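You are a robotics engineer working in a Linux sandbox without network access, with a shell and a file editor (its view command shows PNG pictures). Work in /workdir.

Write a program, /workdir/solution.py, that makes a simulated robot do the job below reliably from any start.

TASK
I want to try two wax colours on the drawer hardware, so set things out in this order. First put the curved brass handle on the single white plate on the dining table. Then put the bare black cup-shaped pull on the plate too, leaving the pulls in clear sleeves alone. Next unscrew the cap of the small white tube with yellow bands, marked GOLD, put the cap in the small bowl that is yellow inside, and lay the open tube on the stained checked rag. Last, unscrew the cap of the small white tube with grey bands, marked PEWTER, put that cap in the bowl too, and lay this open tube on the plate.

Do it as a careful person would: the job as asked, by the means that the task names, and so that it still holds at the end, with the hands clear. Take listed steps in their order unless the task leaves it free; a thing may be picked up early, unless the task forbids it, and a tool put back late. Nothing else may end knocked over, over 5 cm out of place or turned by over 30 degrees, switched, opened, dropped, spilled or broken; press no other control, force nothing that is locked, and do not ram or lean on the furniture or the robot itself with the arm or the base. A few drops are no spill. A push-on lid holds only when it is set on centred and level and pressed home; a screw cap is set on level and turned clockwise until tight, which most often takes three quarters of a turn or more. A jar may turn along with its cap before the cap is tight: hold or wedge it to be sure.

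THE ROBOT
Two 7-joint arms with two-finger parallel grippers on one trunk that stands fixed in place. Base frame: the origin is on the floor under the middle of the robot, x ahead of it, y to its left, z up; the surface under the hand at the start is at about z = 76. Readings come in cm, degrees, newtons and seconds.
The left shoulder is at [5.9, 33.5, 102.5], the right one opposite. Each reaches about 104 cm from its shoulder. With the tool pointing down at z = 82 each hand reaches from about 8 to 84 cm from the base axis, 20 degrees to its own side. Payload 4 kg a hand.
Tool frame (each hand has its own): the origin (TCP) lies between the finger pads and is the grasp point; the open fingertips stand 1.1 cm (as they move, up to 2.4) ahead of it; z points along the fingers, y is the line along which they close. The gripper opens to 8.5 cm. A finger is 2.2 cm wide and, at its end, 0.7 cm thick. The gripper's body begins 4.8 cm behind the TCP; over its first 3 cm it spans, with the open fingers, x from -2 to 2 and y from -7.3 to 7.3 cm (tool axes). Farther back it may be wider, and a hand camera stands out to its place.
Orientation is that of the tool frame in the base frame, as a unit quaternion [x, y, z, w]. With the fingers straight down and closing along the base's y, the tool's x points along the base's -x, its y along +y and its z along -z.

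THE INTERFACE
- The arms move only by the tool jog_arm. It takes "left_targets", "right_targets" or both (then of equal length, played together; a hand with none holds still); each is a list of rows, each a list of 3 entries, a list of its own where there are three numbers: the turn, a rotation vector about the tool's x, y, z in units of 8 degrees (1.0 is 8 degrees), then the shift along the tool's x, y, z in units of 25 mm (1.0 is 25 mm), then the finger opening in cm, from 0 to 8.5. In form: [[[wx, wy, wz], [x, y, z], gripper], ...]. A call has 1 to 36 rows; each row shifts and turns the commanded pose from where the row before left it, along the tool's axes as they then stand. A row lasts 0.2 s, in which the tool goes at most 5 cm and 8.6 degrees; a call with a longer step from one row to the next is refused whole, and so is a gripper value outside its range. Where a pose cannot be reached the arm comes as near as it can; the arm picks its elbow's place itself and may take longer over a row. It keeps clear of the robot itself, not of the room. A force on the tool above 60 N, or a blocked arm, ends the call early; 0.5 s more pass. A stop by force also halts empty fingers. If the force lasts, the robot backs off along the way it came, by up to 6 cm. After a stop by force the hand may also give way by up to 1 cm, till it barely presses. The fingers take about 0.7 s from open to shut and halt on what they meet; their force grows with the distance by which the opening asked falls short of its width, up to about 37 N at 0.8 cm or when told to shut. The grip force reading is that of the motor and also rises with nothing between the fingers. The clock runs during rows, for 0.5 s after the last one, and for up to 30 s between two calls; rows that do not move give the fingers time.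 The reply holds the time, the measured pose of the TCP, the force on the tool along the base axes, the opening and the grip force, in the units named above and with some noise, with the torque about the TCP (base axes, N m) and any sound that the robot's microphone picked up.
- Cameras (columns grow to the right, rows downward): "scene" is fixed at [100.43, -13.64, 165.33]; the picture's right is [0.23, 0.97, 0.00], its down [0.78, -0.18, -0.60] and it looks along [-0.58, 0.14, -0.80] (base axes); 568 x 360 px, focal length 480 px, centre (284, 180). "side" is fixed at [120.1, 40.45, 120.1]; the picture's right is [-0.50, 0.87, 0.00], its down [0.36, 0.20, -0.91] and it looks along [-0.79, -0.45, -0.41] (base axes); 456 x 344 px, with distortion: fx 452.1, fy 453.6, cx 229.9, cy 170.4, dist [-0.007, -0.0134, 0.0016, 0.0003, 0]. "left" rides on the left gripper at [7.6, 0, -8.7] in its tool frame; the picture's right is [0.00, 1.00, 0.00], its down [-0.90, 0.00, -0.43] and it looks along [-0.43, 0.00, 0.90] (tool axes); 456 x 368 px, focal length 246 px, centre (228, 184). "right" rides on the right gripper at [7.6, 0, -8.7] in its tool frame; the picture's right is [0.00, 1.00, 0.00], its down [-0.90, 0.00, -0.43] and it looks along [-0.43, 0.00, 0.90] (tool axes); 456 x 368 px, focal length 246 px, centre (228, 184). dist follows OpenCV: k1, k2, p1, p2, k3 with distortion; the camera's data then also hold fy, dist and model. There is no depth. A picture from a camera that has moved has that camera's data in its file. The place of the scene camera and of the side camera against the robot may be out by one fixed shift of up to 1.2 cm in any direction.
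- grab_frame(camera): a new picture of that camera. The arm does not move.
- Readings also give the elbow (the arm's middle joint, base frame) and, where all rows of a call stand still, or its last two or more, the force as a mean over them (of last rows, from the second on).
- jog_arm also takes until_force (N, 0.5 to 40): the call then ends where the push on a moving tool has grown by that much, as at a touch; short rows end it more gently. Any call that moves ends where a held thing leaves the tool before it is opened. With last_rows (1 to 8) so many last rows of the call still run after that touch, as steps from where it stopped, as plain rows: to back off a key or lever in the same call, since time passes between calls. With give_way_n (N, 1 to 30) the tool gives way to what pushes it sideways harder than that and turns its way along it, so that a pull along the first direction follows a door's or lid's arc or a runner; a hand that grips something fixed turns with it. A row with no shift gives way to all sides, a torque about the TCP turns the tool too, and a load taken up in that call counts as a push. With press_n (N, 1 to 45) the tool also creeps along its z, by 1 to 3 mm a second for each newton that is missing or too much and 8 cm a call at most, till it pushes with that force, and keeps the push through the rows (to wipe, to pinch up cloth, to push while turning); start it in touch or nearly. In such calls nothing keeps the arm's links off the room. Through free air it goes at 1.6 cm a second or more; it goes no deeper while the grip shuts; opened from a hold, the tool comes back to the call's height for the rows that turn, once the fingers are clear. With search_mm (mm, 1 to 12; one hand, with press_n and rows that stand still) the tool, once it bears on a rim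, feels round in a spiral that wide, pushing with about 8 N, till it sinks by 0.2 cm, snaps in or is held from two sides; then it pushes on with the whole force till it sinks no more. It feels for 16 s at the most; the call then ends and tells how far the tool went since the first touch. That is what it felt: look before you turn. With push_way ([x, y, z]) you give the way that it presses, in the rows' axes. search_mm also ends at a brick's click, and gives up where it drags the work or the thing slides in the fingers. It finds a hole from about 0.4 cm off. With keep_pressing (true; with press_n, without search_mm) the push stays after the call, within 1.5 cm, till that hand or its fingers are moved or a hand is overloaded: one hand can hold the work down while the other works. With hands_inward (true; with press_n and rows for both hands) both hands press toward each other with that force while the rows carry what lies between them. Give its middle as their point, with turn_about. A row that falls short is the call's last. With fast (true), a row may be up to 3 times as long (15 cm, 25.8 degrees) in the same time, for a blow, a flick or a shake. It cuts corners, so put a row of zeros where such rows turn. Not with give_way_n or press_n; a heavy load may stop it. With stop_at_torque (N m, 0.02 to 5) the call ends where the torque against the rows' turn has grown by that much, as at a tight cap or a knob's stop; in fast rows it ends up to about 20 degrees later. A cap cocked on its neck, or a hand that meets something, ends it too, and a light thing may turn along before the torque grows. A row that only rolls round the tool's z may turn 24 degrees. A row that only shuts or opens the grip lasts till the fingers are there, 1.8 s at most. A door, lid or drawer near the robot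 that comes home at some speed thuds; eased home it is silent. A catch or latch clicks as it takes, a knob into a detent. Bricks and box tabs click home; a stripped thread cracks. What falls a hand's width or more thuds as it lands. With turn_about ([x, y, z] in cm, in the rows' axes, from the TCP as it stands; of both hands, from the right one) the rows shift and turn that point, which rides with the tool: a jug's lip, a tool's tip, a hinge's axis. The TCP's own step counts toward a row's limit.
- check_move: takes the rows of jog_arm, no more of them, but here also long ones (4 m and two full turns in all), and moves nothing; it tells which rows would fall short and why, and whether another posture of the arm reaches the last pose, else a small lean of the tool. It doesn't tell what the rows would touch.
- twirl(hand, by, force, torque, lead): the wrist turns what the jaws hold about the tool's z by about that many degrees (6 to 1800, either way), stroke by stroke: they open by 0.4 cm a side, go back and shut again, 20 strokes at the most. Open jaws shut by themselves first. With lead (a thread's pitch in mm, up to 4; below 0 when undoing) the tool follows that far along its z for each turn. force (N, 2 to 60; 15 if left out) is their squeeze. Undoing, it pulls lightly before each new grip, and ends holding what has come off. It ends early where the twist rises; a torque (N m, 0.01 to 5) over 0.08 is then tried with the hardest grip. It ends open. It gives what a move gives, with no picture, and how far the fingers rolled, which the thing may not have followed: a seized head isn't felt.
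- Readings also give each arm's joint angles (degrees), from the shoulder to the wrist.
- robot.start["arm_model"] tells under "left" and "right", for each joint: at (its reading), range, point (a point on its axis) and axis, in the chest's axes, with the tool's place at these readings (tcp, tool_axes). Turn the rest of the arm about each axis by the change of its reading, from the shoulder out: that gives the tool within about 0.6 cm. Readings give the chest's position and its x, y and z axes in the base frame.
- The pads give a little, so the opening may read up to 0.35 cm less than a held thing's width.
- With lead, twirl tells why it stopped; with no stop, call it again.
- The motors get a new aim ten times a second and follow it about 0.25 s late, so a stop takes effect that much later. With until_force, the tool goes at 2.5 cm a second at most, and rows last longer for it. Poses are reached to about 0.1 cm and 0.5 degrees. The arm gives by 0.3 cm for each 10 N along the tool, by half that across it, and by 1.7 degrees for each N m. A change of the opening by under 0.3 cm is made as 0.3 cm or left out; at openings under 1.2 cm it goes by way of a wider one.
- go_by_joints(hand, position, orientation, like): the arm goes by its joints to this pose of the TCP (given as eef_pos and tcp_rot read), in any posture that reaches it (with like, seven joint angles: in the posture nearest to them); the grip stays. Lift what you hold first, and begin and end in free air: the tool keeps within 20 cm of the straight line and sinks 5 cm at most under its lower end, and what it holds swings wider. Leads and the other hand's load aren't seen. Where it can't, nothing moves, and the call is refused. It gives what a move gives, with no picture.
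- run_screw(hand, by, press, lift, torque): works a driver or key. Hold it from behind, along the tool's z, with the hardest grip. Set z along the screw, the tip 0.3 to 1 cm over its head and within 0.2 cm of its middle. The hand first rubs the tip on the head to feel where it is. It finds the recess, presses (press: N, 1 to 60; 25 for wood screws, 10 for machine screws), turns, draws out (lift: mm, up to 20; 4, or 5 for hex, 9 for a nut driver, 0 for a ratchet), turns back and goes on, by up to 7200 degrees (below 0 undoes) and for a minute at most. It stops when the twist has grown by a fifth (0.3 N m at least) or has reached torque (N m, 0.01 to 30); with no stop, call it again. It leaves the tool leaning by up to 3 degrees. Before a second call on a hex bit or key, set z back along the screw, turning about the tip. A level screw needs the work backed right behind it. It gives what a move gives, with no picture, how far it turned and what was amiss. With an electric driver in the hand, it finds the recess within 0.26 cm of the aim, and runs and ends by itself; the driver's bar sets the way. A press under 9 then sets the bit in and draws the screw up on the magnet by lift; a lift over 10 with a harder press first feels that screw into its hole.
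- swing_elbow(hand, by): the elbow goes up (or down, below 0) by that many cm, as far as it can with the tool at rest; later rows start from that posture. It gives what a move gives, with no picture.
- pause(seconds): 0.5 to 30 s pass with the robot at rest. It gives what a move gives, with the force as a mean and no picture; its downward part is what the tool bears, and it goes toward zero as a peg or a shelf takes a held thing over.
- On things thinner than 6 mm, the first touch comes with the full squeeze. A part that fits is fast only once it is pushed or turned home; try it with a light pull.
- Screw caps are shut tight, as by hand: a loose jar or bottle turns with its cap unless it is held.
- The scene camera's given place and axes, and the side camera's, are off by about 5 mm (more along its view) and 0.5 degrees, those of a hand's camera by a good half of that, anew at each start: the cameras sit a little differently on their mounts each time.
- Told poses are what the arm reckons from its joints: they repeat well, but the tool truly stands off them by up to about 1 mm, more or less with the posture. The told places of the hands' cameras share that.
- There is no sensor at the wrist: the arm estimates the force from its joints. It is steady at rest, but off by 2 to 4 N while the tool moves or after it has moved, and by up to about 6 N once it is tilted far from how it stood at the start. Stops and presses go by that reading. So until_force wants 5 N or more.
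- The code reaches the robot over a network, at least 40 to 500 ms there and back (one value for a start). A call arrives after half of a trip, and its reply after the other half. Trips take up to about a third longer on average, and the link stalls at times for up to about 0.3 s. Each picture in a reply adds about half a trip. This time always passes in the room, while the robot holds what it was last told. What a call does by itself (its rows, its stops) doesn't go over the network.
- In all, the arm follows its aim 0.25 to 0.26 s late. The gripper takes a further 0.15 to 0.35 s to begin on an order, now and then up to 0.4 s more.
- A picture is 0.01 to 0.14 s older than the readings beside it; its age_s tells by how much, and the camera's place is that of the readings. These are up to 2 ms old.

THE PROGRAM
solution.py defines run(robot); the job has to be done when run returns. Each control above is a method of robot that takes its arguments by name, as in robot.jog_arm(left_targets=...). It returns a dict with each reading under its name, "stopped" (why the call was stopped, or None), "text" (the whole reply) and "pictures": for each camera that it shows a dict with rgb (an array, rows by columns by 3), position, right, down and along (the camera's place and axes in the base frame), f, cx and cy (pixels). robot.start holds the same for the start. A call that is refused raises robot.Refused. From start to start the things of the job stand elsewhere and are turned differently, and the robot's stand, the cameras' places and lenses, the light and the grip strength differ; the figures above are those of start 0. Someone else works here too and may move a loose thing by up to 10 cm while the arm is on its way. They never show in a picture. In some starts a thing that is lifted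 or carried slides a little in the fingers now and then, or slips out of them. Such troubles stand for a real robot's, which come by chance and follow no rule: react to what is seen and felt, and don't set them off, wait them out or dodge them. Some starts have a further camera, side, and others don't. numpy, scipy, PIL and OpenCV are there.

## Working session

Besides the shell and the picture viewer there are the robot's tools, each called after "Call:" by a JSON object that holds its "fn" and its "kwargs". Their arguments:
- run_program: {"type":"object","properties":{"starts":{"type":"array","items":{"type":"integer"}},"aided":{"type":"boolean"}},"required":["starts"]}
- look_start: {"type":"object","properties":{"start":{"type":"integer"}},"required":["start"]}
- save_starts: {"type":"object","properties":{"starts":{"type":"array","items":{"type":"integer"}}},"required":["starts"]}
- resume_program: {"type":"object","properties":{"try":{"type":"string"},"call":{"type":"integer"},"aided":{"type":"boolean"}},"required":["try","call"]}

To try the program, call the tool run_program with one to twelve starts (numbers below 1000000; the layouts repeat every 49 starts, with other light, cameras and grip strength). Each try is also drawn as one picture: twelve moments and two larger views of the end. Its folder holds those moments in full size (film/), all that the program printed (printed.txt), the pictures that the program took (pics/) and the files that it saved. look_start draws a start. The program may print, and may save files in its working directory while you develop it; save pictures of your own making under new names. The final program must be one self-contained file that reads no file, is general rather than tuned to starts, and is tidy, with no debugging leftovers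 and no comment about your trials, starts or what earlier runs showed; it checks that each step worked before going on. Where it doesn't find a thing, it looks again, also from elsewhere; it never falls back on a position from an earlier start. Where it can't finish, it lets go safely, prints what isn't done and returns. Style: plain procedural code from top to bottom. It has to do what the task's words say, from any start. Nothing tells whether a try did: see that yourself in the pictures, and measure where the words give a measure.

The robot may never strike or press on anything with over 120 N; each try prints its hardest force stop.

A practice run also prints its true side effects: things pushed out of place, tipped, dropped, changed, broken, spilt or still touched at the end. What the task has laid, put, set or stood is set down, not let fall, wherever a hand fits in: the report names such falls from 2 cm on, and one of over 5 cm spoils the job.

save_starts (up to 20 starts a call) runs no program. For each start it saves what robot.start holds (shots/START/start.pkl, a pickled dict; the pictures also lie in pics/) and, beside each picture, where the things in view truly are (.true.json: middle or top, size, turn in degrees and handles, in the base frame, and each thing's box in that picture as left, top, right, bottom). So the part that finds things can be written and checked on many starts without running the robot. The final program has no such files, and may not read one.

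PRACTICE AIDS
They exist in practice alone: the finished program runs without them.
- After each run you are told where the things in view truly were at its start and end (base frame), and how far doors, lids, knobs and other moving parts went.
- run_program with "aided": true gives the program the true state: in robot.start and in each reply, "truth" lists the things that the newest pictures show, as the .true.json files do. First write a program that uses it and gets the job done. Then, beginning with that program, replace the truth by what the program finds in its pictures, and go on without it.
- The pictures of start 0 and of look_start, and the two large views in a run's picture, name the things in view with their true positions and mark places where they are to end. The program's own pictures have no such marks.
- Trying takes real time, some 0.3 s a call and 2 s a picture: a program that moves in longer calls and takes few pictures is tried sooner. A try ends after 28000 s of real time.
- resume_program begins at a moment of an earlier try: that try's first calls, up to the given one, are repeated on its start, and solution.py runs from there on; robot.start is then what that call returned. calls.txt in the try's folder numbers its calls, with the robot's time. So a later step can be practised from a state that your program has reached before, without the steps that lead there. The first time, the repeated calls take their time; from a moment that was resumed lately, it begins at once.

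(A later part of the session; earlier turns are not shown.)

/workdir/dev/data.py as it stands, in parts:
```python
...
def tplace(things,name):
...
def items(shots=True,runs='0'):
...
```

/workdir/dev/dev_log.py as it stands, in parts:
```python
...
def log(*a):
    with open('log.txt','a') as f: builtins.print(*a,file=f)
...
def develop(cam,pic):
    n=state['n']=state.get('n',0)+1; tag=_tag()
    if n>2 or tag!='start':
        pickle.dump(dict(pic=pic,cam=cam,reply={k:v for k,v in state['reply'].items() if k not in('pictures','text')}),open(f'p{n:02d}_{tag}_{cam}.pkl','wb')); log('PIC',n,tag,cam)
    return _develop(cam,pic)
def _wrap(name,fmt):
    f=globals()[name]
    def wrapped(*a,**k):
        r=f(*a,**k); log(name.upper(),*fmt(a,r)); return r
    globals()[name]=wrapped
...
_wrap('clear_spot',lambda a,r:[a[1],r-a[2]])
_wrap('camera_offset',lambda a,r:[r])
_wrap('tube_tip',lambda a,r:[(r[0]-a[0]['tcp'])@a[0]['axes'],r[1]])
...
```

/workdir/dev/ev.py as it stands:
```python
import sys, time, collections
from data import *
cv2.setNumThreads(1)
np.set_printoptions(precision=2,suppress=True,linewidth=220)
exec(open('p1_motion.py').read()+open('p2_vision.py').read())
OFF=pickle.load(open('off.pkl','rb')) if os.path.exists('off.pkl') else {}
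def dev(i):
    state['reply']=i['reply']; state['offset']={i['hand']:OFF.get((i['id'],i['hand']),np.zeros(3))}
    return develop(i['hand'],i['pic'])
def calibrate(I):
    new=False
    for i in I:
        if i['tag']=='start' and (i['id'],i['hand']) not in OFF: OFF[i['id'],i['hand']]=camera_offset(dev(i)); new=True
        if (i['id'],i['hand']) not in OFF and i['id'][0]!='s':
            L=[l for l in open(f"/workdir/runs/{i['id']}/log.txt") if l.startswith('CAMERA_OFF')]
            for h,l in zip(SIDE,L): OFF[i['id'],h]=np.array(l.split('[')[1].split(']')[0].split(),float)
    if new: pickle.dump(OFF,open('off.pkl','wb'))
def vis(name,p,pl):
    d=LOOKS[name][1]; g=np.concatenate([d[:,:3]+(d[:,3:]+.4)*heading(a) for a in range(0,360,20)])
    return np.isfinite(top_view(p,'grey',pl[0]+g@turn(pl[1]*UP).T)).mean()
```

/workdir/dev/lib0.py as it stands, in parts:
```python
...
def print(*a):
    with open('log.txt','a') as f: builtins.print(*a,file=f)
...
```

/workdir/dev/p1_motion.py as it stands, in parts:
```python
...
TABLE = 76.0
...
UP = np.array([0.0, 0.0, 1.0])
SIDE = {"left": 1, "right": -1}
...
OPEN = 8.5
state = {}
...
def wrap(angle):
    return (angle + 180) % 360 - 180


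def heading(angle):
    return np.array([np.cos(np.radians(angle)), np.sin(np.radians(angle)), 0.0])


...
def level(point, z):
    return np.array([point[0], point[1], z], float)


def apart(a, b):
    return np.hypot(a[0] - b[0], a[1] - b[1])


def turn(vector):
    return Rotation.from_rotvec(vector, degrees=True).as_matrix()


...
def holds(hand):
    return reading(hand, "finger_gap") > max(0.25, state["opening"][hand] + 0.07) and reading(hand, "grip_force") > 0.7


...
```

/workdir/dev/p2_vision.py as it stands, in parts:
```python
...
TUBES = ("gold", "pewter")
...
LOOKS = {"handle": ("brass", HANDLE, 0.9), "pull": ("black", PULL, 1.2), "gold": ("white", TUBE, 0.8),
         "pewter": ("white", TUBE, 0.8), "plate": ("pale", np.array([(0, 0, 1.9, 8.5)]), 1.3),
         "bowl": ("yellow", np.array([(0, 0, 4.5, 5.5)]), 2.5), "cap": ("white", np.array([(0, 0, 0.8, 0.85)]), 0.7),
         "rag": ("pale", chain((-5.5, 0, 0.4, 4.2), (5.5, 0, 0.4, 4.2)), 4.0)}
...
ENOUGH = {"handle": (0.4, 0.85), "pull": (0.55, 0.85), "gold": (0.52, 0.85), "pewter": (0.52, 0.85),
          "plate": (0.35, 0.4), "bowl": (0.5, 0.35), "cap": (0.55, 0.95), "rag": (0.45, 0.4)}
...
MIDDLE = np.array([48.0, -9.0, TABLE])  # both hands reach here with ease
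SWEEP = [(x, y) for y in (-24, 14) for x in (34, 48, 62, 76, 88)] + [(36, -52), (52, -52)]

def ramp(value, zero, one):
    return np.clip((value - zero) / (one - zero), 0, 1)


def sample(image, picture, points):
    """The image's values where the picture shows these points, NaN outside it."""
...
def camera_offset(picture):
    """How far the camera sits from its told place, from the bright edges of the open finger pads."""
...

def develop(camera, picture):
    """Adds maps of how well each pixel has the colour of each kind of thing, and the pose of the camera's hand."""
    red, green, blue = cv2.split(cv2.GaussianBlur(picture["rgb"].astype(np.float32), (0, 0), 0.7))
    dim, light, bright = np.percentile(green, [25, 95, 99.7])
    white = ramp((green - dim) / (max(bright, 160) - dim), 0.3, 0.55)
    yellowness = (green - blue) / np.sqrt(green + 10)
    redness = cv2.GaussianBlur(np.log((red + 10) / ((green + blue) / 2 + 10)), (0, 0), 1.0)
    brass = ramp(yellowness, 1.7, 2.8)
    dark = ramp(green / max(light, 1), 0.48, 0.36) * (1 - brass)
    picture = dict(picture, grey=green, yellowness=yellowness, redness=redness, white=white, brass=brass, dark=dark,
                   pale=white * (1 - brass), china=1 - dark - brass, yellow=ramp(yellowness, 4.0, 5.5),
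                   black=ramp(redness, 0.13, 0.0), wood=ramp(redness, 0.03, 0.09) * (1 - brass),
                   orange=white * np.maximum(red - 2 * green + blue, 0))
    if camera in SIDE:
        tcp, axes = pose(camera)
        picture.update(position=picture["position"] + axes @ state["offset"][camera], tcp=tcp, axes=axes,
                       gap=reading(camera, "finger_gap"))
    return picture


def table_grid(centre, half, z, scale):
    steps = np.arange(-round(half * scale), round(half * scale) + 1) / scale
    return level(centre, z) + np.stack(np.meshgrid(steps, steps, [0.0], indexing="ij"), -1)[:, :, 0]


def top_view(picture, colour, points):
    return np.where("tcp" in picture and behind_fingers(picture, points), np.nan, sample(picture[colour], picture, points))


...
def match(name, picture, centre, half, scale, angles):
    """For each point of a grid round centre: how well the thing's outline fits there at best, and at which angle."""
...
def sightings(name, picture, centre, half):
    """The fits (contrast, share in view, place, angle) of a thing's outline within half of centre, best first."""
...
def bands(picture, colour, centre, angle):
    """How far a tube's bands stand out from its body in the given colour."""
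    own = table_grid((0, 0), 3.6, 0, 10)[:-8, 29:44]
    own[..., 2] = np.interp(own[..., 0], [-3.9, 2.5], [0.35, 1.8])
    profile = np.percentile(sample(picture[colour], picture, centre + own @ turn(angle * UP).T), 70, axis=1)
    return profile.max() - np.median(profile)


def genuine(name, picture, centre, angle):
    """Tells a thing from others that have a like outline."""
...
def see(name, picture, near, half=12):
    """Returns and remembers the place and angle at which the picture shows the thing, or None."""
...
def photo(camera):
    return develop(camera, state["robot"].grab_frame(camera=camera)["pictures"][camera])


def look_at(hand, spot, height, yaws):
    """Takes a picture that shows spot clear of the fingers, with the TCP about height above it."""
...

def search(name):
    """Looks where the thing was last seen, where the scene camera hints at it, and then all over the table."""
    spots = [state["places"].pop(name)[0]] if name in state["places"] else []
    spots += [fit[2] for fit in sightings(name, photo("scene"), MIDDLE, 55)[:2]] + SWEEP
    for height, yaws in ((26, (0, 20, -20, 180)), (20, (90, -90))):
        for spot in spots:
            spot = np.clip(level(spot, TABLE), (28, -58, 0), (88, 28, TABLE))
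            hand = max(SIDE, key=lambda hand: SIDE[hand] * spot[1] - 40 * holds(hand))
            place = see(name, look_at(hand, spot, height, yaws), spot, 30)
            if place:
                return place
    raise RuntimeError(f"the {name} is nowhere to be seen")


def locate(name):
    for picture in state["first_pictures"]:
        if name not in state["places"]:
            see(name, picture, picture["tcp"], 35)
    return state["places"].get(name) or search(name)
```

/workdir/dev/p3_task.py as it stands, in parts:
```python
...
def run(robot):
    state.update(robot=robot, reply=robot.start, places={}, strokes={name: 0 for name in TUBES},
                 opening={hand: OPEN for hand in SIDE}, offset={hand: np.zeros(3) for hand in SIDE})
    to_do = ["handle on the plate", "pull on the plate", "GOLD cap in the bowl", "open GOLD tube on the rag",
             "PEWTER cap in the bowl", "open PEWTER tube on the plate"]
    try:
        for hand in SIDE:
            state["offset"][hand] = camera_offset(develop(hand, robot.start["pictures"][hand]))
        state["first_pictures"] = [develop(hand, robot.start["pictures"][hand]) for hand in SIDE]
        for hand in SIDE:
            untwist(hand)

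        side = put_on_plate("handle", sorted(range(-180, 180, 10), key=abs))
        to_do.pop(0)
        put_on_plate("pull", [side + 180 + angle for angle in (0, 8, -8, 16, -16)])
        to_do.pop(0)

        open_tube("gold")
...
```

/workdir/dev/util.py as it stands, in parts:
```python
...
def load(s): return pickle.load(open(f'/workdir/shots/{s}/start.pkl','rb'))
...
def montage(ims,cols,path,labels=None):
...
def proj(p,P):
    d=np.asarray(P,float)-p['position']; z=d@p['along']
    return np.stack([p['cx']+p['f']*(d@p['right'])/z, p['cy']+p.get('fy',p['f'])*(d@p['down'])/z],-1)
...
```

View /workdir/view/a.png

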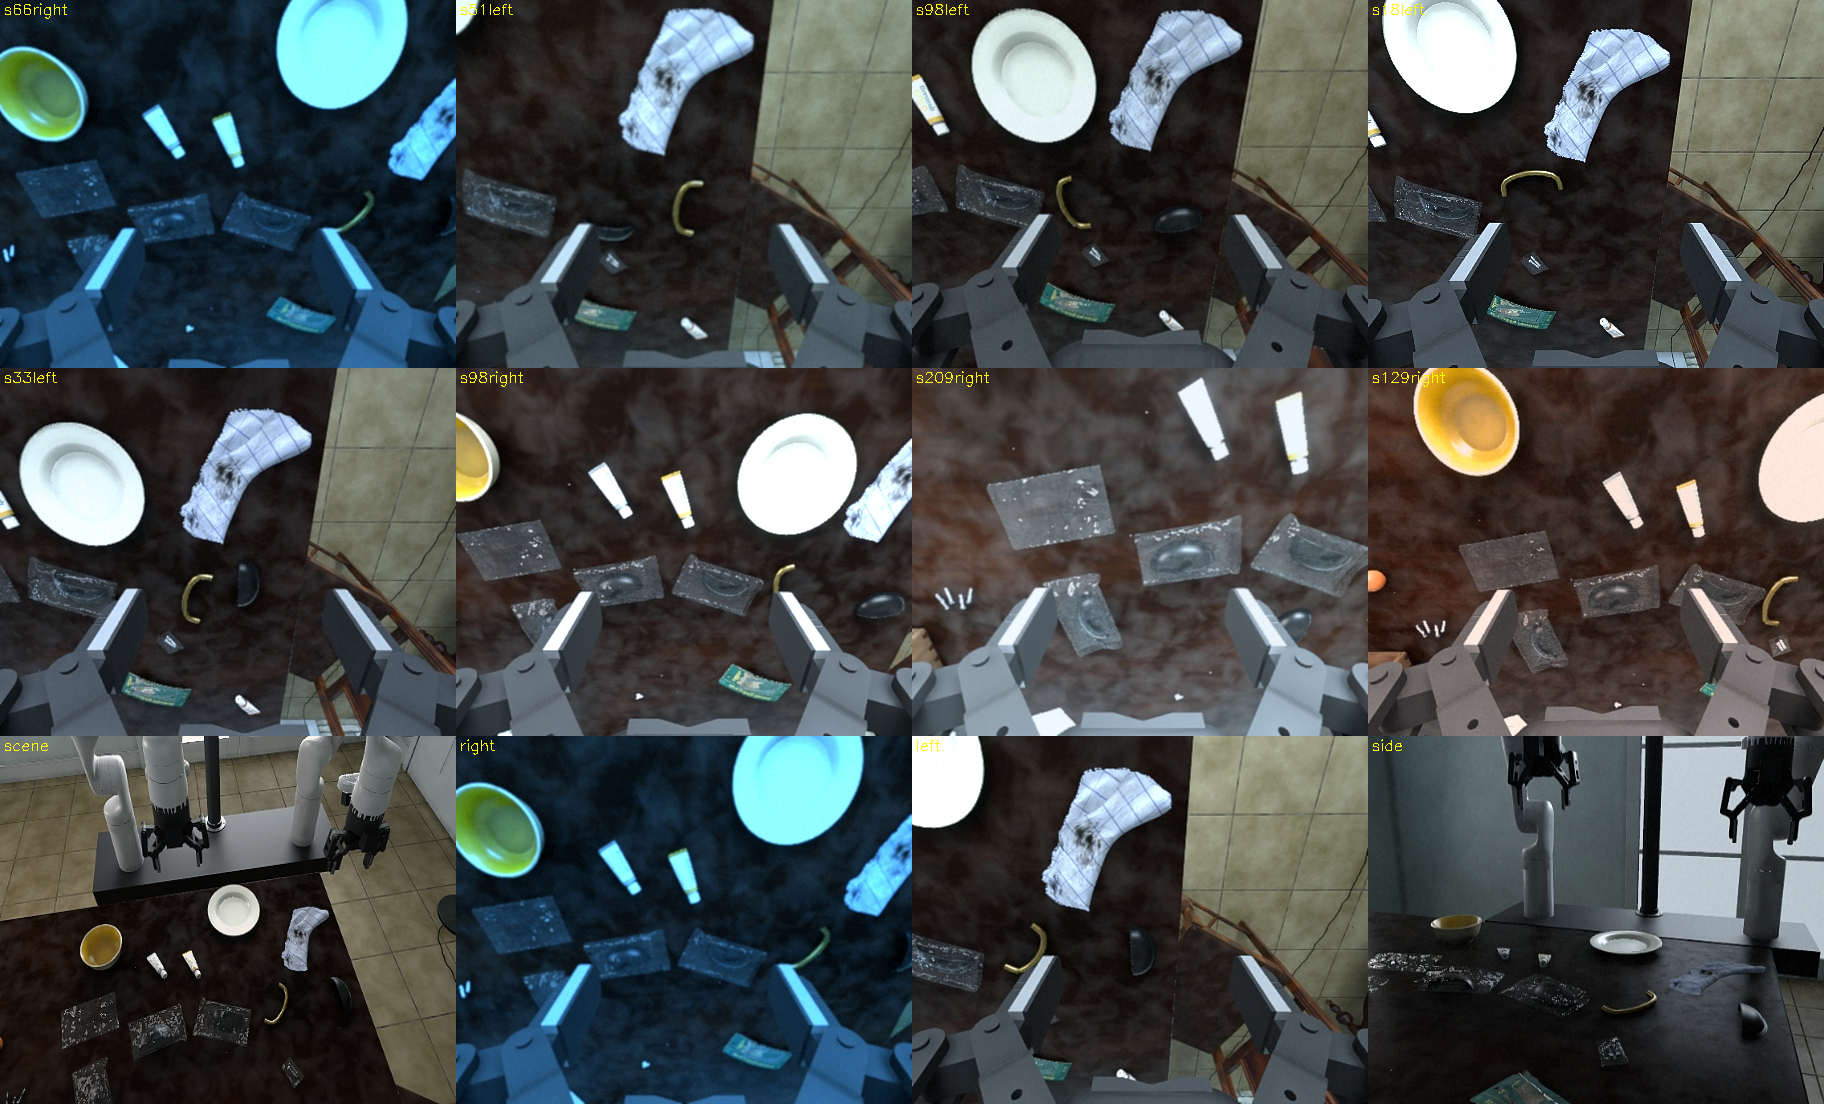

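```bash
cd /workdir/dev; export OMP_NUM_THREADS=1 OPENBLAS_NUM_THREADS=1; python3 - <<'EOF'
from ev import *
R=[]
for s in sorted(int(x) for x in os.listdir('/workdir/shots')):
    for c,p in load(s)['pictures'].items():
        im=p['rgb'].astype(np.float32); g=im[...,1]; m=im.reshape(-1,3).mean(0)
        R.append((s,c,m[1],np.log(m[0]/m[1]),np.log(m[2]/m[1]),np.median(np.abs(g-cv2.blur(g,(3,3)))),np.percentile(np.abs(np.diff(g,axis=1)),99.8),np.percentile(g,1),np.percentile(g,99.7),p['f']))
ims=[];lab=[]
for cams in(('left','right'),('scene',),('side',)):
    r=[x for x in R if x[1] in cams]; A=np.array([x[2:] for x in r]); print(cams,len(r)); print(np.percentile(A,[0,1,16,50,84,99,100],axis=0))
    for k in (range(7) if len(cams)==2 else (1,2)):
        for j in (A[:,k].argmin(),A[:,k].argmax()):
            if f'{r[j][0]}{r[j][1]}' not in lab: ims.append(cv2.resize(load(r[j][0])['pictures'][r[j][1]]['rgb'],(342,276),interpolation=cv2.INTER_AREA)); lab.append(f'{r[j][0]}{r[j][1]}')
im=load(66)['pictures']['right']['rgb']; sc=np.zeros((276,342,3),np.uint8)
for r,g,b in im.reshape(-1,3): sc[255-r,g,0]=min(255,int(sc[255-r,g,0])+40); sc[255-b,g,1:]=min(255,int(sc[255-b,g,2])+40)
montage(ims+[sc],5,'/workdir/view/a.png',lab+['R,B vs G'])
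EOF
```

```text
('left', 'right') 198
[[ 37.43  -0.71  -0.18   0.44  51.     3.   186.   245.6 ]
 [ 49.12  -0.04  -0.16   0.56  52.94   4.97 205.97 245.6 ]
 [ 61.77   0.02  -0.1    0.67  71.     8.   236.52 245.6 ]
 [ 72.04   0.06  -0.07   0.89  95.5   13.   255.   245.6 ]
 [ 82.58   0.09  -0.03   1.33 151.48  20.   255.   245.6 ]
 [ 97.93   0.14   0.01   1.67 214.06  34.   255.   245.6 ]
 [103.97   0.21   0.21   1.78 217.    37.   255.   245.6 ]]
('scene',) 99
[[ 57.3   -0.05  -0.16   0.67  83.     0.   203.   334.3 ]
 [ 59.05  -0.04  -0.13   0.67  83.     0.   211.82 339.69]
 [ 71.67  -0.    -0.1    0.89 103.     4.   242.68 370.29]
 [ 82.01   0.02  -0.07   1.11 135.     7.   255.   427.8 ]
 [ 95.78   0.05  -0.04   1.56 188.    12.   255.   494.5 ]
 [108.24   0.09  -0.01   1.89 212.87  20.04 255.   494.5 ]
 [109.66   0.11  -0.     2.   218.    22.   255.   494.5 ]]
('side',) 99
[[ 60.17  -0.17  -0.11   0.56  58.     1.   212.   337.8 ]
 [ 60.48  -0.12  -0.09   0.56  63.88   1.   214.94 340.54]
 [ 69.68  -0.08  -0.05   0.78  82.     3.   235.   384.54]
 [ 80.74  -0.03  -0.01   1.11 102.     5.   254.   452.1 ]
 [ 89.25   0.01   0.03   1.44 131.64   8.32 255.   463.6 ]
 [101.1    0.07   0.06   1.78 150.14  14.02 255.   463.6 ]
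 [101.9    0.08   0.08   1.89 157.    15.   255.   463.6 ]]
```

View /workdir/view/a.png

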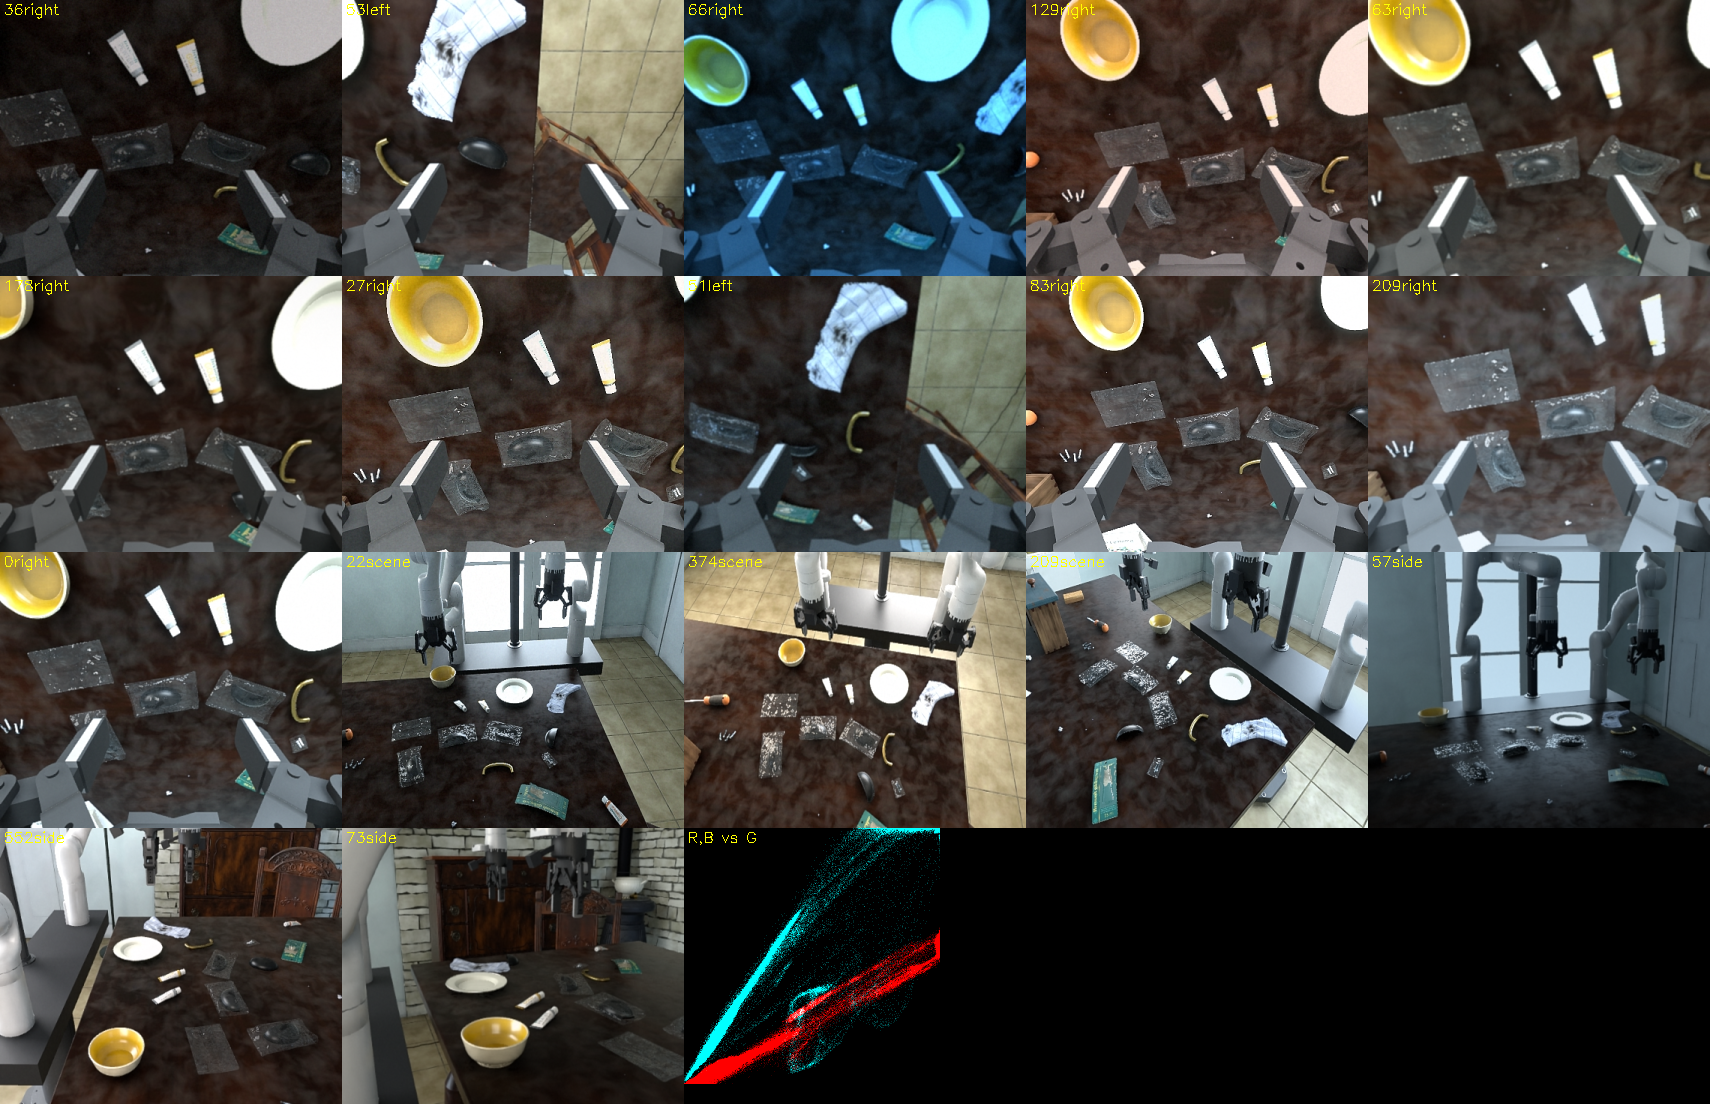

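```bash
cd /workdir/dev; export OMP_NUM_THREADS=1 OPENBLAS_NUM_THREADS=1; cat > ev7.py <<'EOF'
from ev import *
I=[i for i in items(True,'none')]; calibrate(I)
pads=[(1.1,y,z) for y in(4.55,4.7,4.85) for z in np.linspace(-2.2,.8,10)]
face=[(x,4.38,z) for z in np.linspace(-2,.6,10) for x in(-.6,-.3,0,.3,.6)]
link=[(1.1,y,z) for y in np.linspace(4.5,5.2,5) for z in np.linspace(-4.0,-3.0,10)]
def S(p,q):
    q=np.concatenate([q,np.multiply(q,(1,-1,1))]); v=np.stack([sample(p['rgb'][...,k].astype(float),p,p['tcp']+q@p['axes'].T) for k in range(3)],1)
    return v[v.max(1)<245]
out=collections.defaultdict(list); ims=[]
for n,i in enumerate(I):
    p=dev(i); rgb=p['rgb'].astype(float)
    col=lambda P:np.nanmedian([top_view(dict(p,c=rgb[...,k]),'c',P).ravel() for k in range(3)],1)
    plate=col(np.array([tplace(i['things'],'plate')[0]+7.3*heading(a)+1.9*UP for a in range(0,360,5)]))
    tb=col(table_grid((52,8) if i['hand']=='left' else (46,-18),12,TABLE,2))
    pl=col(table_grid(tplace(i['things'],'pull')[0],1.,TABLE+1.8,4))
    for m,q in (('none',0),('face',face),('link',link),('facelink',face+link),('line',face+link+pads)):
        if m=='none': f=lambda c:c
        elif m=='line':
            v=S(p,q); a,b=np.polyfit(v[:,1],v,1); f=lambda c:(c-b)/a
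        else:
            v=S(p,q).mean(0); f=lambda c:c*v[1]/v
        red=lambda c:np.log((c[0]+10)/(c[1:].mean()+10)); yel=lambda c:(c[1]-c[2])/np.sqrt(c[1]+10)
        out[m].append([red(f(tb)),yel(f(tb)),red(f(pl)),yel(f(plate)) if plate.max()<250 else np.nan])
        if i['id']=='s66' and i['hand']=='right': print(m,np.array(out[m][-1]))
    if n%40==0:
        im=p['rgb'].copy()
        for u in proj(p,p['tcp']+np.array(face+link+pads)@p['axes'].T): cv2.circle(im,(int(u[0]),int(u[1])),0,(255,0,0))
        ims.append(cv2.resize(im[190:,:180],None,fx=2,fy=2))
for m,v in out.items(): print(m,np.nanpercentile(v,[0,2,16,50,84,98,100],axis=0).T,sep='\n')
montage(ims,5,'/workdir/view/a.png')
EOF
python3 -W ignore ev7.py
```

```text
none [-0.65 -1.9  -0.99   nan]
face [ 0.2   0.38 -0.21   nan]
link [ 0.05  0.28 -0.35   nan]
facelink [ 0.1   0.31 -0.31   nan]
line [ 0.28  0.56 -0.04   nan]
none
[[-0.65  0.12  0.17  0.22  0.26  0.31  0.34]
 [-1.9   0.21  0.39  0.6   0.79  0.99  1.26]
 [-0.99 -0.23 -0.14 -0.1  -0.06  0.01  0.02]
 [-0.43 -0.37 -0.12  0.04  0.45  1.01  1.08]]
face
[[ 0.19  0.21  0.26  0.28  0.3   0.32  0.33]
 [ 0.37  0.43  0.59  0.71  0.83  0.93  1.03]
 [-0.21 -0.1  -0.07 -0.04 -0.01  0.02  0.08]
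 [-0.25 -0.09  0.11  0.59  0.97  1.13  1.3 ]]
link
[[ 0.05  0.22  0.26  0.28  0.3   0.32  0.34]
 [ 0.28  0.52  0.67  0.78  0.91  1.03  1.16]
 [-0.35 -0.1  -0.07 -0.03 -0.01  0.02  0.07]
 [ 0.22  0.29  0.45  0.85  1.16  1.41  1.47]]
facelink
[[ 0.1   0.22  0.26  0.28  0.3   0.32  0.34]
 [ 0.31  0.49  0.65  0.75  0.89  0.98  1.12]
 [-0.31 -0.1  -0.07 -0.04 -0.01  0.02  0.07]
 [ 0.15  0.21  0.34  0.79  1.08  1.32  1.42]]
line
[[ 0.21  0.24  0.26  0.29  0.31  0.34  0.37]
 [ 0.46  0.53  0.63  0.72  0.84  1.2   1.38]
 [-0.12 -0.08 -0.05 -0.02  0.    0.05  0.17]
 [ 0.05  0.05  0.16  0.64  1.03  1.25  1.27]]
```

View /workdir/view/a.png

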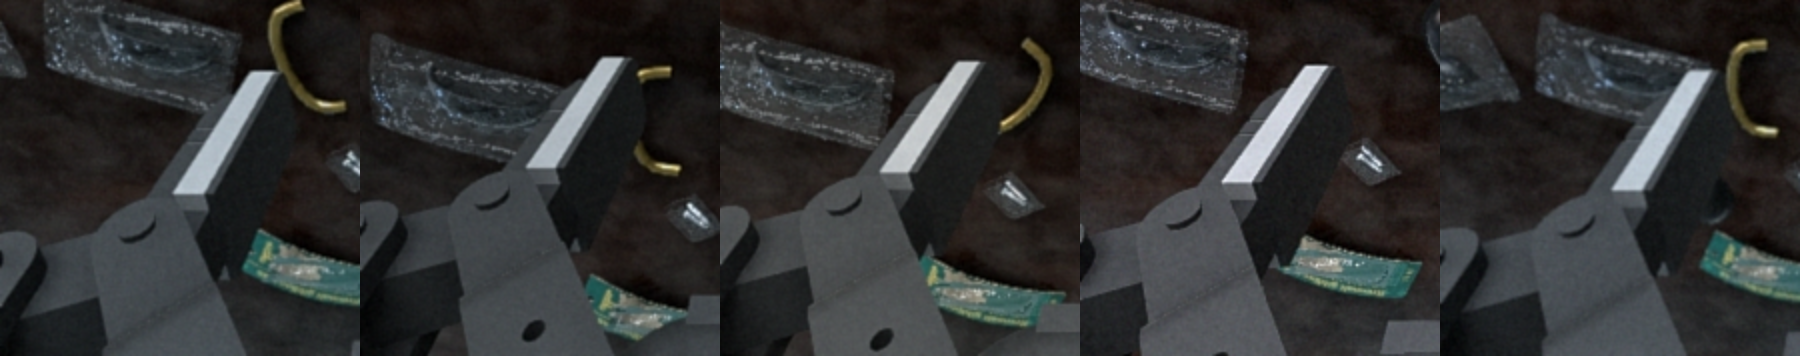

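```bash
cd /workdir/dev; export OMP_NUM_THREADS=1 OPENBLAS_NUM_THREADS=1; python3 - <<'EOF'
s=open('p2_vision.py').read()
s=s.replace('''def develop(camera, picture):''','''def white_balance(picture):
    """The gains that take the camera's colour cast out, from the bluish grey inner faces of the open fingers."""
    faces = np.array(list(itertools.product(np.linspace(-0.6, 0.6, 7), (-4.38, 4.38), np.linspace(-2, 0.6, 12))))
    points = picture["tcp"] + faces @ picture["axes"].T
    gains = np.divide((0.94, 1.0, 1.03), [np.median(sample(np.float32(channel), picture, points)) + 1
                                          for channel in cv2.split(picture["rgb"])])
    return gains / gains.min()


def develop(camera, picture):''')
s=s.replace('''    red, green, blue = cv2.split(cv2.GaussianBlur(picture["rgb"].astype(np.float32), (0, 0), 0.7))
''','''    balanced = np.float32(np.minimum(picture["rgb"] * state["gains"].get(camera, 1.0), 255))
    red, green, blue = cv2.split(cv2.GaussianBlur(balanced, (0, 0), 0.7))
''')
s=s.replace('axes @ state["offset"][camera], tcp=tcp, axes=axes,\n                       gap=','axes @ state["offset"].get(camera, np.zeros(3)),\n                       tcp=tcp, axes=axes, gap=')
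a=s.index('def search'); b=s.index('def locate')
s=s[:a]+'''def search(name):
    """Looks all over the table, first where the thing was last seen and where the scene camera hints at it."""
    hints = [(fit[2], 8 - 6 * fit[0]) for fit in sightings(name, photo("scene"), MIDDLE, 55)[:2]] + [(MIDDLE, 20)]
    if name in state["places"]:
        hints.append((state["places"][name][0], -8))
    spots = sorted(SWEEP, key=lambda spot: min(apart(spot, hint) + doubt for hint, doubt in hints))
    for height, yaws in ((26, (0, 30, -30, 180)), (20, (90, -90))):
        for spot in spots:
            hand = max(SIDE, key=lambda hand: SIDE[hand] * spot[1] - 40 * holds(hand))
            place = see(name, look_at(hand, spot, height, yaws), spot, 30)
            if place:
                return place
    raise RuntimeError(f"the {name} is nowhere to be seen")


'''+s[b:]
s=s.replace('SWEEP = [(x, y) for y in (-24, 14) for x in (34, 48, 62, 76, 88)] + [(36, -52), (52, -52)]','SWEEP = [level((x, y), TABLE) for x in range(32, 85, 13) for y in range(-54, 21, 24) if x - y < 110]')
open('p2_vision.py','w').write(s)
s=open('p3_task.py').read()
s=s.replace('''places={}, strokes={name: 0 for name in TUBES},
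                 opening={hand: OPEN for hand in SIDE}, offset={hand: np.zeros(3) for hand in SIDE})''','''places={}, offset={}, gains={},
                 opening={hand: OPEN for hand in SIDE}, strokes={name: 0 for name in TUBES})''')
s=s.replace('''            state["offset"][hand] = camera_offset(develop(hand, robot.start["pictures"][hand]))
''','''            state["offset"][hand] = camera_offset(develop(hand, robot.start["pictures"][hand]))
            state["gains"][hand] = white_balance(develop(hand, robot.start["pictures"][hand]))
''')
open('p3_task.py','w').write(s)
s=open('dev_log.py').read()
s=s.replace("if n>2 or tag!='start'","if n>4 or tag!='start'").replace("_wrap('camera_offset',lambda a,r:[r])","_wrap('camera_offset',lambda a,r:[r]); _wrap('white_balance',lambda a,r:[r])")
open('dev_log.py','w').write(s)
EOF
cat > ev.py <<'EOF'
import sys, time, collections
from data import *
cv2.setNumThreads(1)
np.set_printoptions(precision=2,suppress=True,linewidth=220)
exec(open('p1_motion.py').read()+open('p2_vision.py').read()+open('p3_task.py').read())
OFF=pickle.load(open('off2.pkl','rb')) if os.path.exists('off2.pkl') else {}
def dev(i):
    o,g=OFF.get((i['id'],i['hand']),(np.zeros(3),1.))
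    state['reply']=i['reply']; state['offset']={i['hand']:o}; state['gains']={i['hand']:g}
    return develop(i['hand'],i['pic'])
def calibrate(I):
    new=False
    for i in I:
        k=i['id'],i['hand']
        if i['tag']=='start' and k not in OFF:
            OFF[k]=camera_offset(dev(i)),1.; OFF[k]=OFF[k][0],white_balance(dev(i)); new=True
    if new: pickle.dump(OFF,open('off2.pkl','wb'))
def vis(name,p,pl):
    d=LOOKS[name][1]; g=np.concatenate([d[:,:3]+(d[:,3:]+.4)*heading(a) for a in range(0,360,20)])
    return np.isfinite(top_view(p,'grey',pl[0]+g@turn(pl[1]*UP).T)).mean()
EOF
cat > ev8.py <<'EOF'
# see() on the start pictures and survey pictures: misses and false finds
from ev import *
from multiprocessing import Pool
I=items(); calibrate(I)
I=[i for i in I if (i['tag']=='start' and i['id'][0]=='s') or i['tag']=='survey' or i['tag'].startswith('search')]
def one(k):
    i=I[k]; p=dev(i); out=[]
    for n in sys.argv[1:]:
        state['places']={'plate':tplace(i['things'],'plate')}; state['first_pictures']=[]
        pl=tplace(i['things'],n); v=vis(n,p,pl) if pl else 0
        S=sightings(n,p,p['tcp'],35)+(sightings(n,dict(p,black=p['dark']),p['tcp'],35) if n=='pull' else [])
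        S=[s for s in S if s[1]>ENOUGH[n][1] and s[0]>.15]
        hit=[(s[0],genuine(n,p,*s[2:])) for s in S if pl and apart(s[2],pl[0])<(6 if n=='rag' else 2) and (n not in('handle','pull')+TUBES or abs(wrap(s[3]-pl[1]))<30)]
        miss=[s for s in S if not(pl and apart(s[2],pl[0])<(6 if n=='rag' else 2)) and genuine(n,p,*s[2:])]
        out.append((n,k,v,max(hit) if hit else (0,False),max(miss,key=lambda s:s[0]) if miss else None))
    return out
t=time.time()
R=[r for o in Pool(2).map(one,range(len(I)),4) for r in o]; print(time.time()-t)
for n in sys.argv[1:]:
    r=[x for x in R if x[0]==n]; V=.6 if n in('plate','bowl','rag') else .99
    pos=sorted([(x[3][0]*x[3][1],x[3][0],I[x[1]]['id'],I[x[1]].get('n',''),I[x[1]]['hand'][0]) for x in r if x[2]>V])
    neg=sorted([(*x[4][:2],I[x[1]]['id'],I[x[1]].get('n',''),I[x[1]]['hand'][0],x[4][2][:2].round().tolist()) for x in r if x[4]],reverse=True)
    print('==',n,ENOUGH[n],len(pos),np.percentile([p[0] for p in pos],[0,5,25,50,100]))
    print(' low',*['%.2f(%.2f) %s %s %s;'%p for p in pos[:7]]); print(' neg',*['%.2f/%.2f %s %s %s %s;'%p for p in neg[:6]])
EOF
python3 -W ignore ev8.py handle pull gold pewter plate bowl rag
```

```text
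413.199143409729
== handle (0.4, 0.85) 93 [0.39 0.6  0.65 0.69 0.78]
 low 0.39(0.39) s75  r; 0.49(0.49) 019_start4 p11 l; 0.56(0.56) 019_start37 p09 l; 0.58(0.58) s30  r; 0.59(0.59) 019_start2 p20 r; 0.60(0.60) s86  r; 0.61(0.61) s15  r;
 neg 0.26/1.00 016_start29 p05 l [92.0, 6.0]; 0.25/1.00 s34  r [40.0, -41.0]; 0.25/1.00 s521  r [42.0, -37.0]; 0.24/1.00 s76  r [49.0, -48.0]; 0.24/1.00 018_start31 p05 l [98.0, 7.0]; 0.24/1.00 016_start31 p05 l [98.0, 7.0];
== pull (0.55, 0.85) 88 [0.   0.66 0.79 0.83 0.91]
 low 0.00(0.00) s37  l; 0.61(0.61) 019_start4 p06 l; 0.63(0.63) 019_start4 p11 l; 0.66(0.66) s83  l; 0.66(0.66) s64  l; 0.67(0.67) s9  l; 0.67(0.67) s24  l;
 neg 0.42/0.92 s209  r [63.0, -44.0]; 0.42/1.00 019_start2 p13 r [20.0, -44.0]; 0.42/1.00 019_start4 p32 l [22.0, 12.0]; 0.41/1.00 018_start10 p05 l [61.0, -10.0]; 0.41/1.00 019_start4 p39 l [22.0, 13.0]; 0.40/1.00 019_start4 p12 l [22.0, 13.0];
== gold (0.52, 0.85) 124 [0.   0.57 0.74 0.78 0.85]
 low 0.00(0.00) s77  l; 0.00(0.00) s83  l; 0.00(0.78) s86  r; 0.00(0.80) s59  r; 0.53(0.53) s76  l; 0.55(0.55) s521  l; 0.56(0.56) s66  r;
 neg 0.77/1.00 016_start37 p05 l [96.0, 30.0]; 0.59/1.00 019_start2 p13 r [23.0, -42.0]; 0.21/1.00 s374  l [42.0, 33.0]; 0.21/1.00 s423  l [42.0, 33.0]; 0.21/1.00 s24  l [37.0, 33.0]; 0.21/1.00 s67  l [37.0, 33.0];
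== pewter (0.52, 0.85) 109 [0.   0.68 0.74 0.78 0.85]
 low 0.00(0.00) s66  r; 0.66(0.66) 019_start4 p12 l; 0.67(0.67) s405  r; 0.67(0.67) s521  r; 0.68(0.68) 019_start37 p22 l; 0.68(0.68) 019_start4 p32 l; 0.68(0.68) 019_start4 p39 l;
 neg 0.78/1.00 s86  r [47.0, -9.0]; 0.73/0.86 018_start31 p05 l [100.0, 30.0]; 0.73/0.86 016_start31 p05 l [100.0, 30.0]; 0.61/1.00 019_start37 p36 r [23.0, -8.0]; 0.57/0.91 019_start2 p14 r [23.0, 7.0]; 0.56/0.87 019_start2 p12 r [22.0, -27.0];
== plate (0.35, 0.4) 80 [0.56 0.85 0.91 0.93 0.95]
 low 0.56(0.56) s30  l; 0.74(0.74) 019_start37 p15 l; 0.79(0.79) 019_start2 p14 r; 0.81(0.81) 019_start2 p20 r; 0.85(0.85) 019_start2 p06 r; 0.87(0.87) 019_start4 p32 l; 0.88(0.88) 019_start37 p22 l;
 neg 0.68/0.42 019_start37 p22 l [43.0, 29.0]; 0.56/0.51 019_start37 p15 l [43.0, 29.0]; 0.56/0.51 019_start37 p29 l [43.0, 29.0]; 0.38/0.61 019_start2 p21 l [46.0, 25.0];
== bowl (0.5, 0.35) 21 [0.59 0.65 0.81 0.86 0.94]
 low 0.59(0.59) s521  r; 0.65(0.65) s34  r; 0.68(0.68) s76  r; 0.75(0.75) s325  r; 0.80(0.80) s83  r; 0.81(0.81) s27  r; 0.82(0.82) s423  r;
 neg
== rag (0.45, 0.4) 107 [0.54 0.56 0.58 0.61 0.83]
 low 0.54(0.54) 019_start2 p21 l; 0.54(0.54) s8  l; 0.55(0.55) s0  l; 0.56(0.56) s29  l; 0.56(0.56) s21  l; 0.56(0.56) s1  l; 0.56(0.56) s62  l;
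 neg 0.85/0.49 019_start4 p12 l [14.0, 14.0]; 0.82/0.48 019_start4 p39 l [14.0, 13.0]; 0.80/0.46 019_start4 p19 l [14.0, 13.0]; 0.79/0.46 019_start4 p32 l [15.0, 12.0]; 0.76/0.46 019_start4 p26 l [15.0, 13.0]; 0.75/0.66 018_start15 p06 r [87.0, 0.0];
```

```bash
cd /workdir/dev; export OMP_NUM_THREADS=1 OPENBLAS_NUM_THREADS=1; python3 -W ignore - <<'EOF'
from ev import *
I=items(True,'none'); ims=[];lab=[]
for s,h,n in (('s86','r','gold'),('s86','r','pewter'),('s59','r','gold'),('s59','r','pewter'),('s209','r','gold'),('s77','l','gold'),('s83','l','gold'),('s66','r','pewter'),('s37','l','pull'),('s75','r','handle')):
    i=[i for i in I if i['id']==s and i['hand'][0]==h][0]; p=dev(i); pl=tplace(i['things'],n)
    g=table_grid(pl[0],7,TABLE+.8,13)
    rgb=np.dstack([np.nan_to_num(sample(p['rgb'][...,k].astype(float),p,g)) for k in range(3)]).astype(np.uint8)
    ims+=[rgb,(255*np.nan_to_num(top_view(p,LOOKS[n][0],g),nan=.5)).astype(np.uint8),(255*ramp(np.nan_to_num(top_view(p,'yellowness',g)),-1,3)).astype(np.uint8)]
    S=sightings(n,p,pl[0],3)
    lab+=[s+h+n,'%.2f %.2f'%S[0][:2] if S else '-','%.2f %.1f'%(bands(p,'yellowness',*S[0][2:]),bands(p,'orange',*S[0][2:])) if S else '']
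montage(ims,9,'/workdir/view/a.png',lab)
EOF
```

```text
(no output)
```

View /workdir/view/a.png

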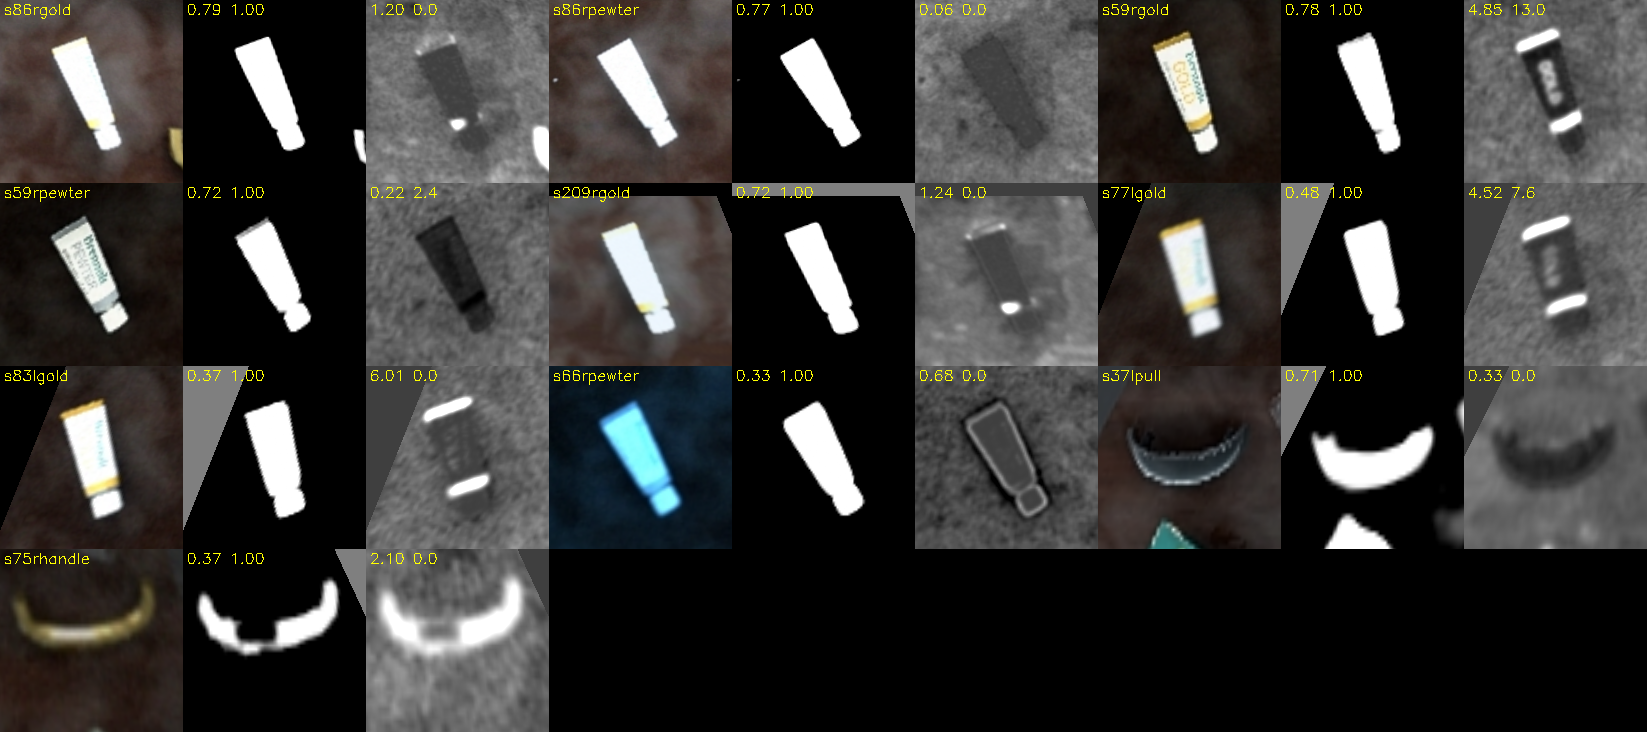

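```bash
cd /workdir/dev; export OMP_NUM_THREADS=1 OPENBLAS_NUM_THREADS=1; python3 - <<'EOF'
s=open('p2_vision.py').read()
s=s.replace('''    profile = np.percentile(sample(picture[colour], picture, centre + own @ turn(angle * UP).T), 70, axis=1)
    return profile.max() - np.median(profile)''','''    return np.ptp(np.nanpercentile(sample(picture[colour], picture, centre + own @ turn(angle * UP).T), [50, 99]))''')
open('p2_vision.py','w').write(s)
EOF
cat > ev9.py <<'EOF'
from ev import *
from multiprocessing import Pool
I=items(); calibrate(I)
I=[i for i in I if (i['tag']=='start' and i['id'][0]=='s') or i['tag'] in('survey','gold_hover','pewter_hover','pickup-gold','pickup-pewter')]
def one(k):
    i=I[k]; p=dev(i); out=[]
    for n in TUBES:
        pl=tplace(i['things'],n)
        if not pl or vis(n,p,pl)<.99 or pl[0][1]>0: continue
        a=[match(n,p,pl[0],1.5,10,pl[1]+f+np.arange(-8,9,4))[0].max() for f in(0,180)]
        s=sightings(n,p,pl[0],3)[0]
        out.append((n,k,a[0],a[0]-a[1],s[0],abs(wrap(s[3]-pl[1])),bands(p,'yellowness',*s[2:]),bands(p,'orange',*s[2:])))
    return out
R=[r for o in Pool(2).map(one,range(len(I)),4) for r in o]
for n in TUBES:
  for st in(0,1):
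    A=np.array([r[2:] for r in R if r[0]==n and st==(I[r[1]]['tag'] in('start','survey'))]); print(n,st,len(A),'score margin contrast ang yellow orange'); print(np.percentile(A,[0,2,50,98,100],axis=0))
for r in sorted(R,key=lambda r:r[4])[:5]+sorted(R,key=lambda r:r[3])[:4]: print(I[r[1]]['id'],I[r[1]]['tag'],r[0],np.array(r[2:]))
EOF
python3 -W ignore ev9.py
```

```text
gold 0 32 score margin contrast ang yellow orange
[[ 0.57 -0.04  0.73  0.11  0.02  0.  ]
 [ 0.57 -0.04  0.73  0.11  0.03  0.  ]
 [ 0.87  0.25  0.82  1.62  5.18  1.55]
 [ 0.89  0.28  0.86 34.38  7.1   8.42]
 [ 0.9   0.29  0.87 35.    7.12  9.25]]
gold 1 113 score margin contrast ang yellow orange
[[  0.59  -0.03   0.37   0.38   2.07   0.  ]
 [  0.62   0.     0.51   0.38   2.63   0.  ]
 [  0.83   0.22   0.79   1.62   5.25   0.04]
 [  0.88   0.27   0.86   4.38   6.62   9.01]
 [  0.88   0.28   0.86 157.62   7.83  13.15]]
pewter 0 35 score margin contrast ang yellow orange
[[0.81 0.17 0.73 0.01 0.   0.  ]
 [0.82 0.21 0.73 0.05 0.   0.  ]
 [0.86 0.27 0.82 0.7  0.13 0.47]
 [0.9  0.28 0.87 2.07 0.33 4.48]
 [0.9  0.28 0.87 2.07 0.37 4.67]]
pewter 1 98 score margin contrast ang yellow orange
[[  0.62   0.01   0.33   0.07   0.     0.  ]
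 [  0.72   0.12   0.66   0.07   0.     0.  ]
 [  0.83   0.2    0.79   0.7    0.09   0.26]
 [  0.88   0.25   0.85   2.07   0.33   4.68]
 [  0.89   0.28   0.85 173.93   0.99   6.48]]
s66 start pewter [  0.62   0.01   0.33 173.93   0.99   0.51]
s83 start gold [  0.62  -0.03   0.37 157.62   6.25   0.  ]
s77 start gold [ 0.64 -0.    0.48  2.38  4.58  7.92]
s76 start gold [ 0.59 -0.03  0.5   4.38  5.29  5.43]
s521 start gold [0.62 0.02 0.53 4.38 5.04 0.  ]
016_start22 pewter_hover gold [ 0.62 -0.04  0.77 33.    0.37  2.58]
016_start22 pewter_hover gold [ 0.63 -0.04  0.78 31.    0.31  2.35]
s76 start gold [ 0.59 -0.03  0.5   4.38  5.29  5.43]
016_start22 pewter_hover gold [ 0.63 -0.03  0.77 33.    0.03  0.05]
```

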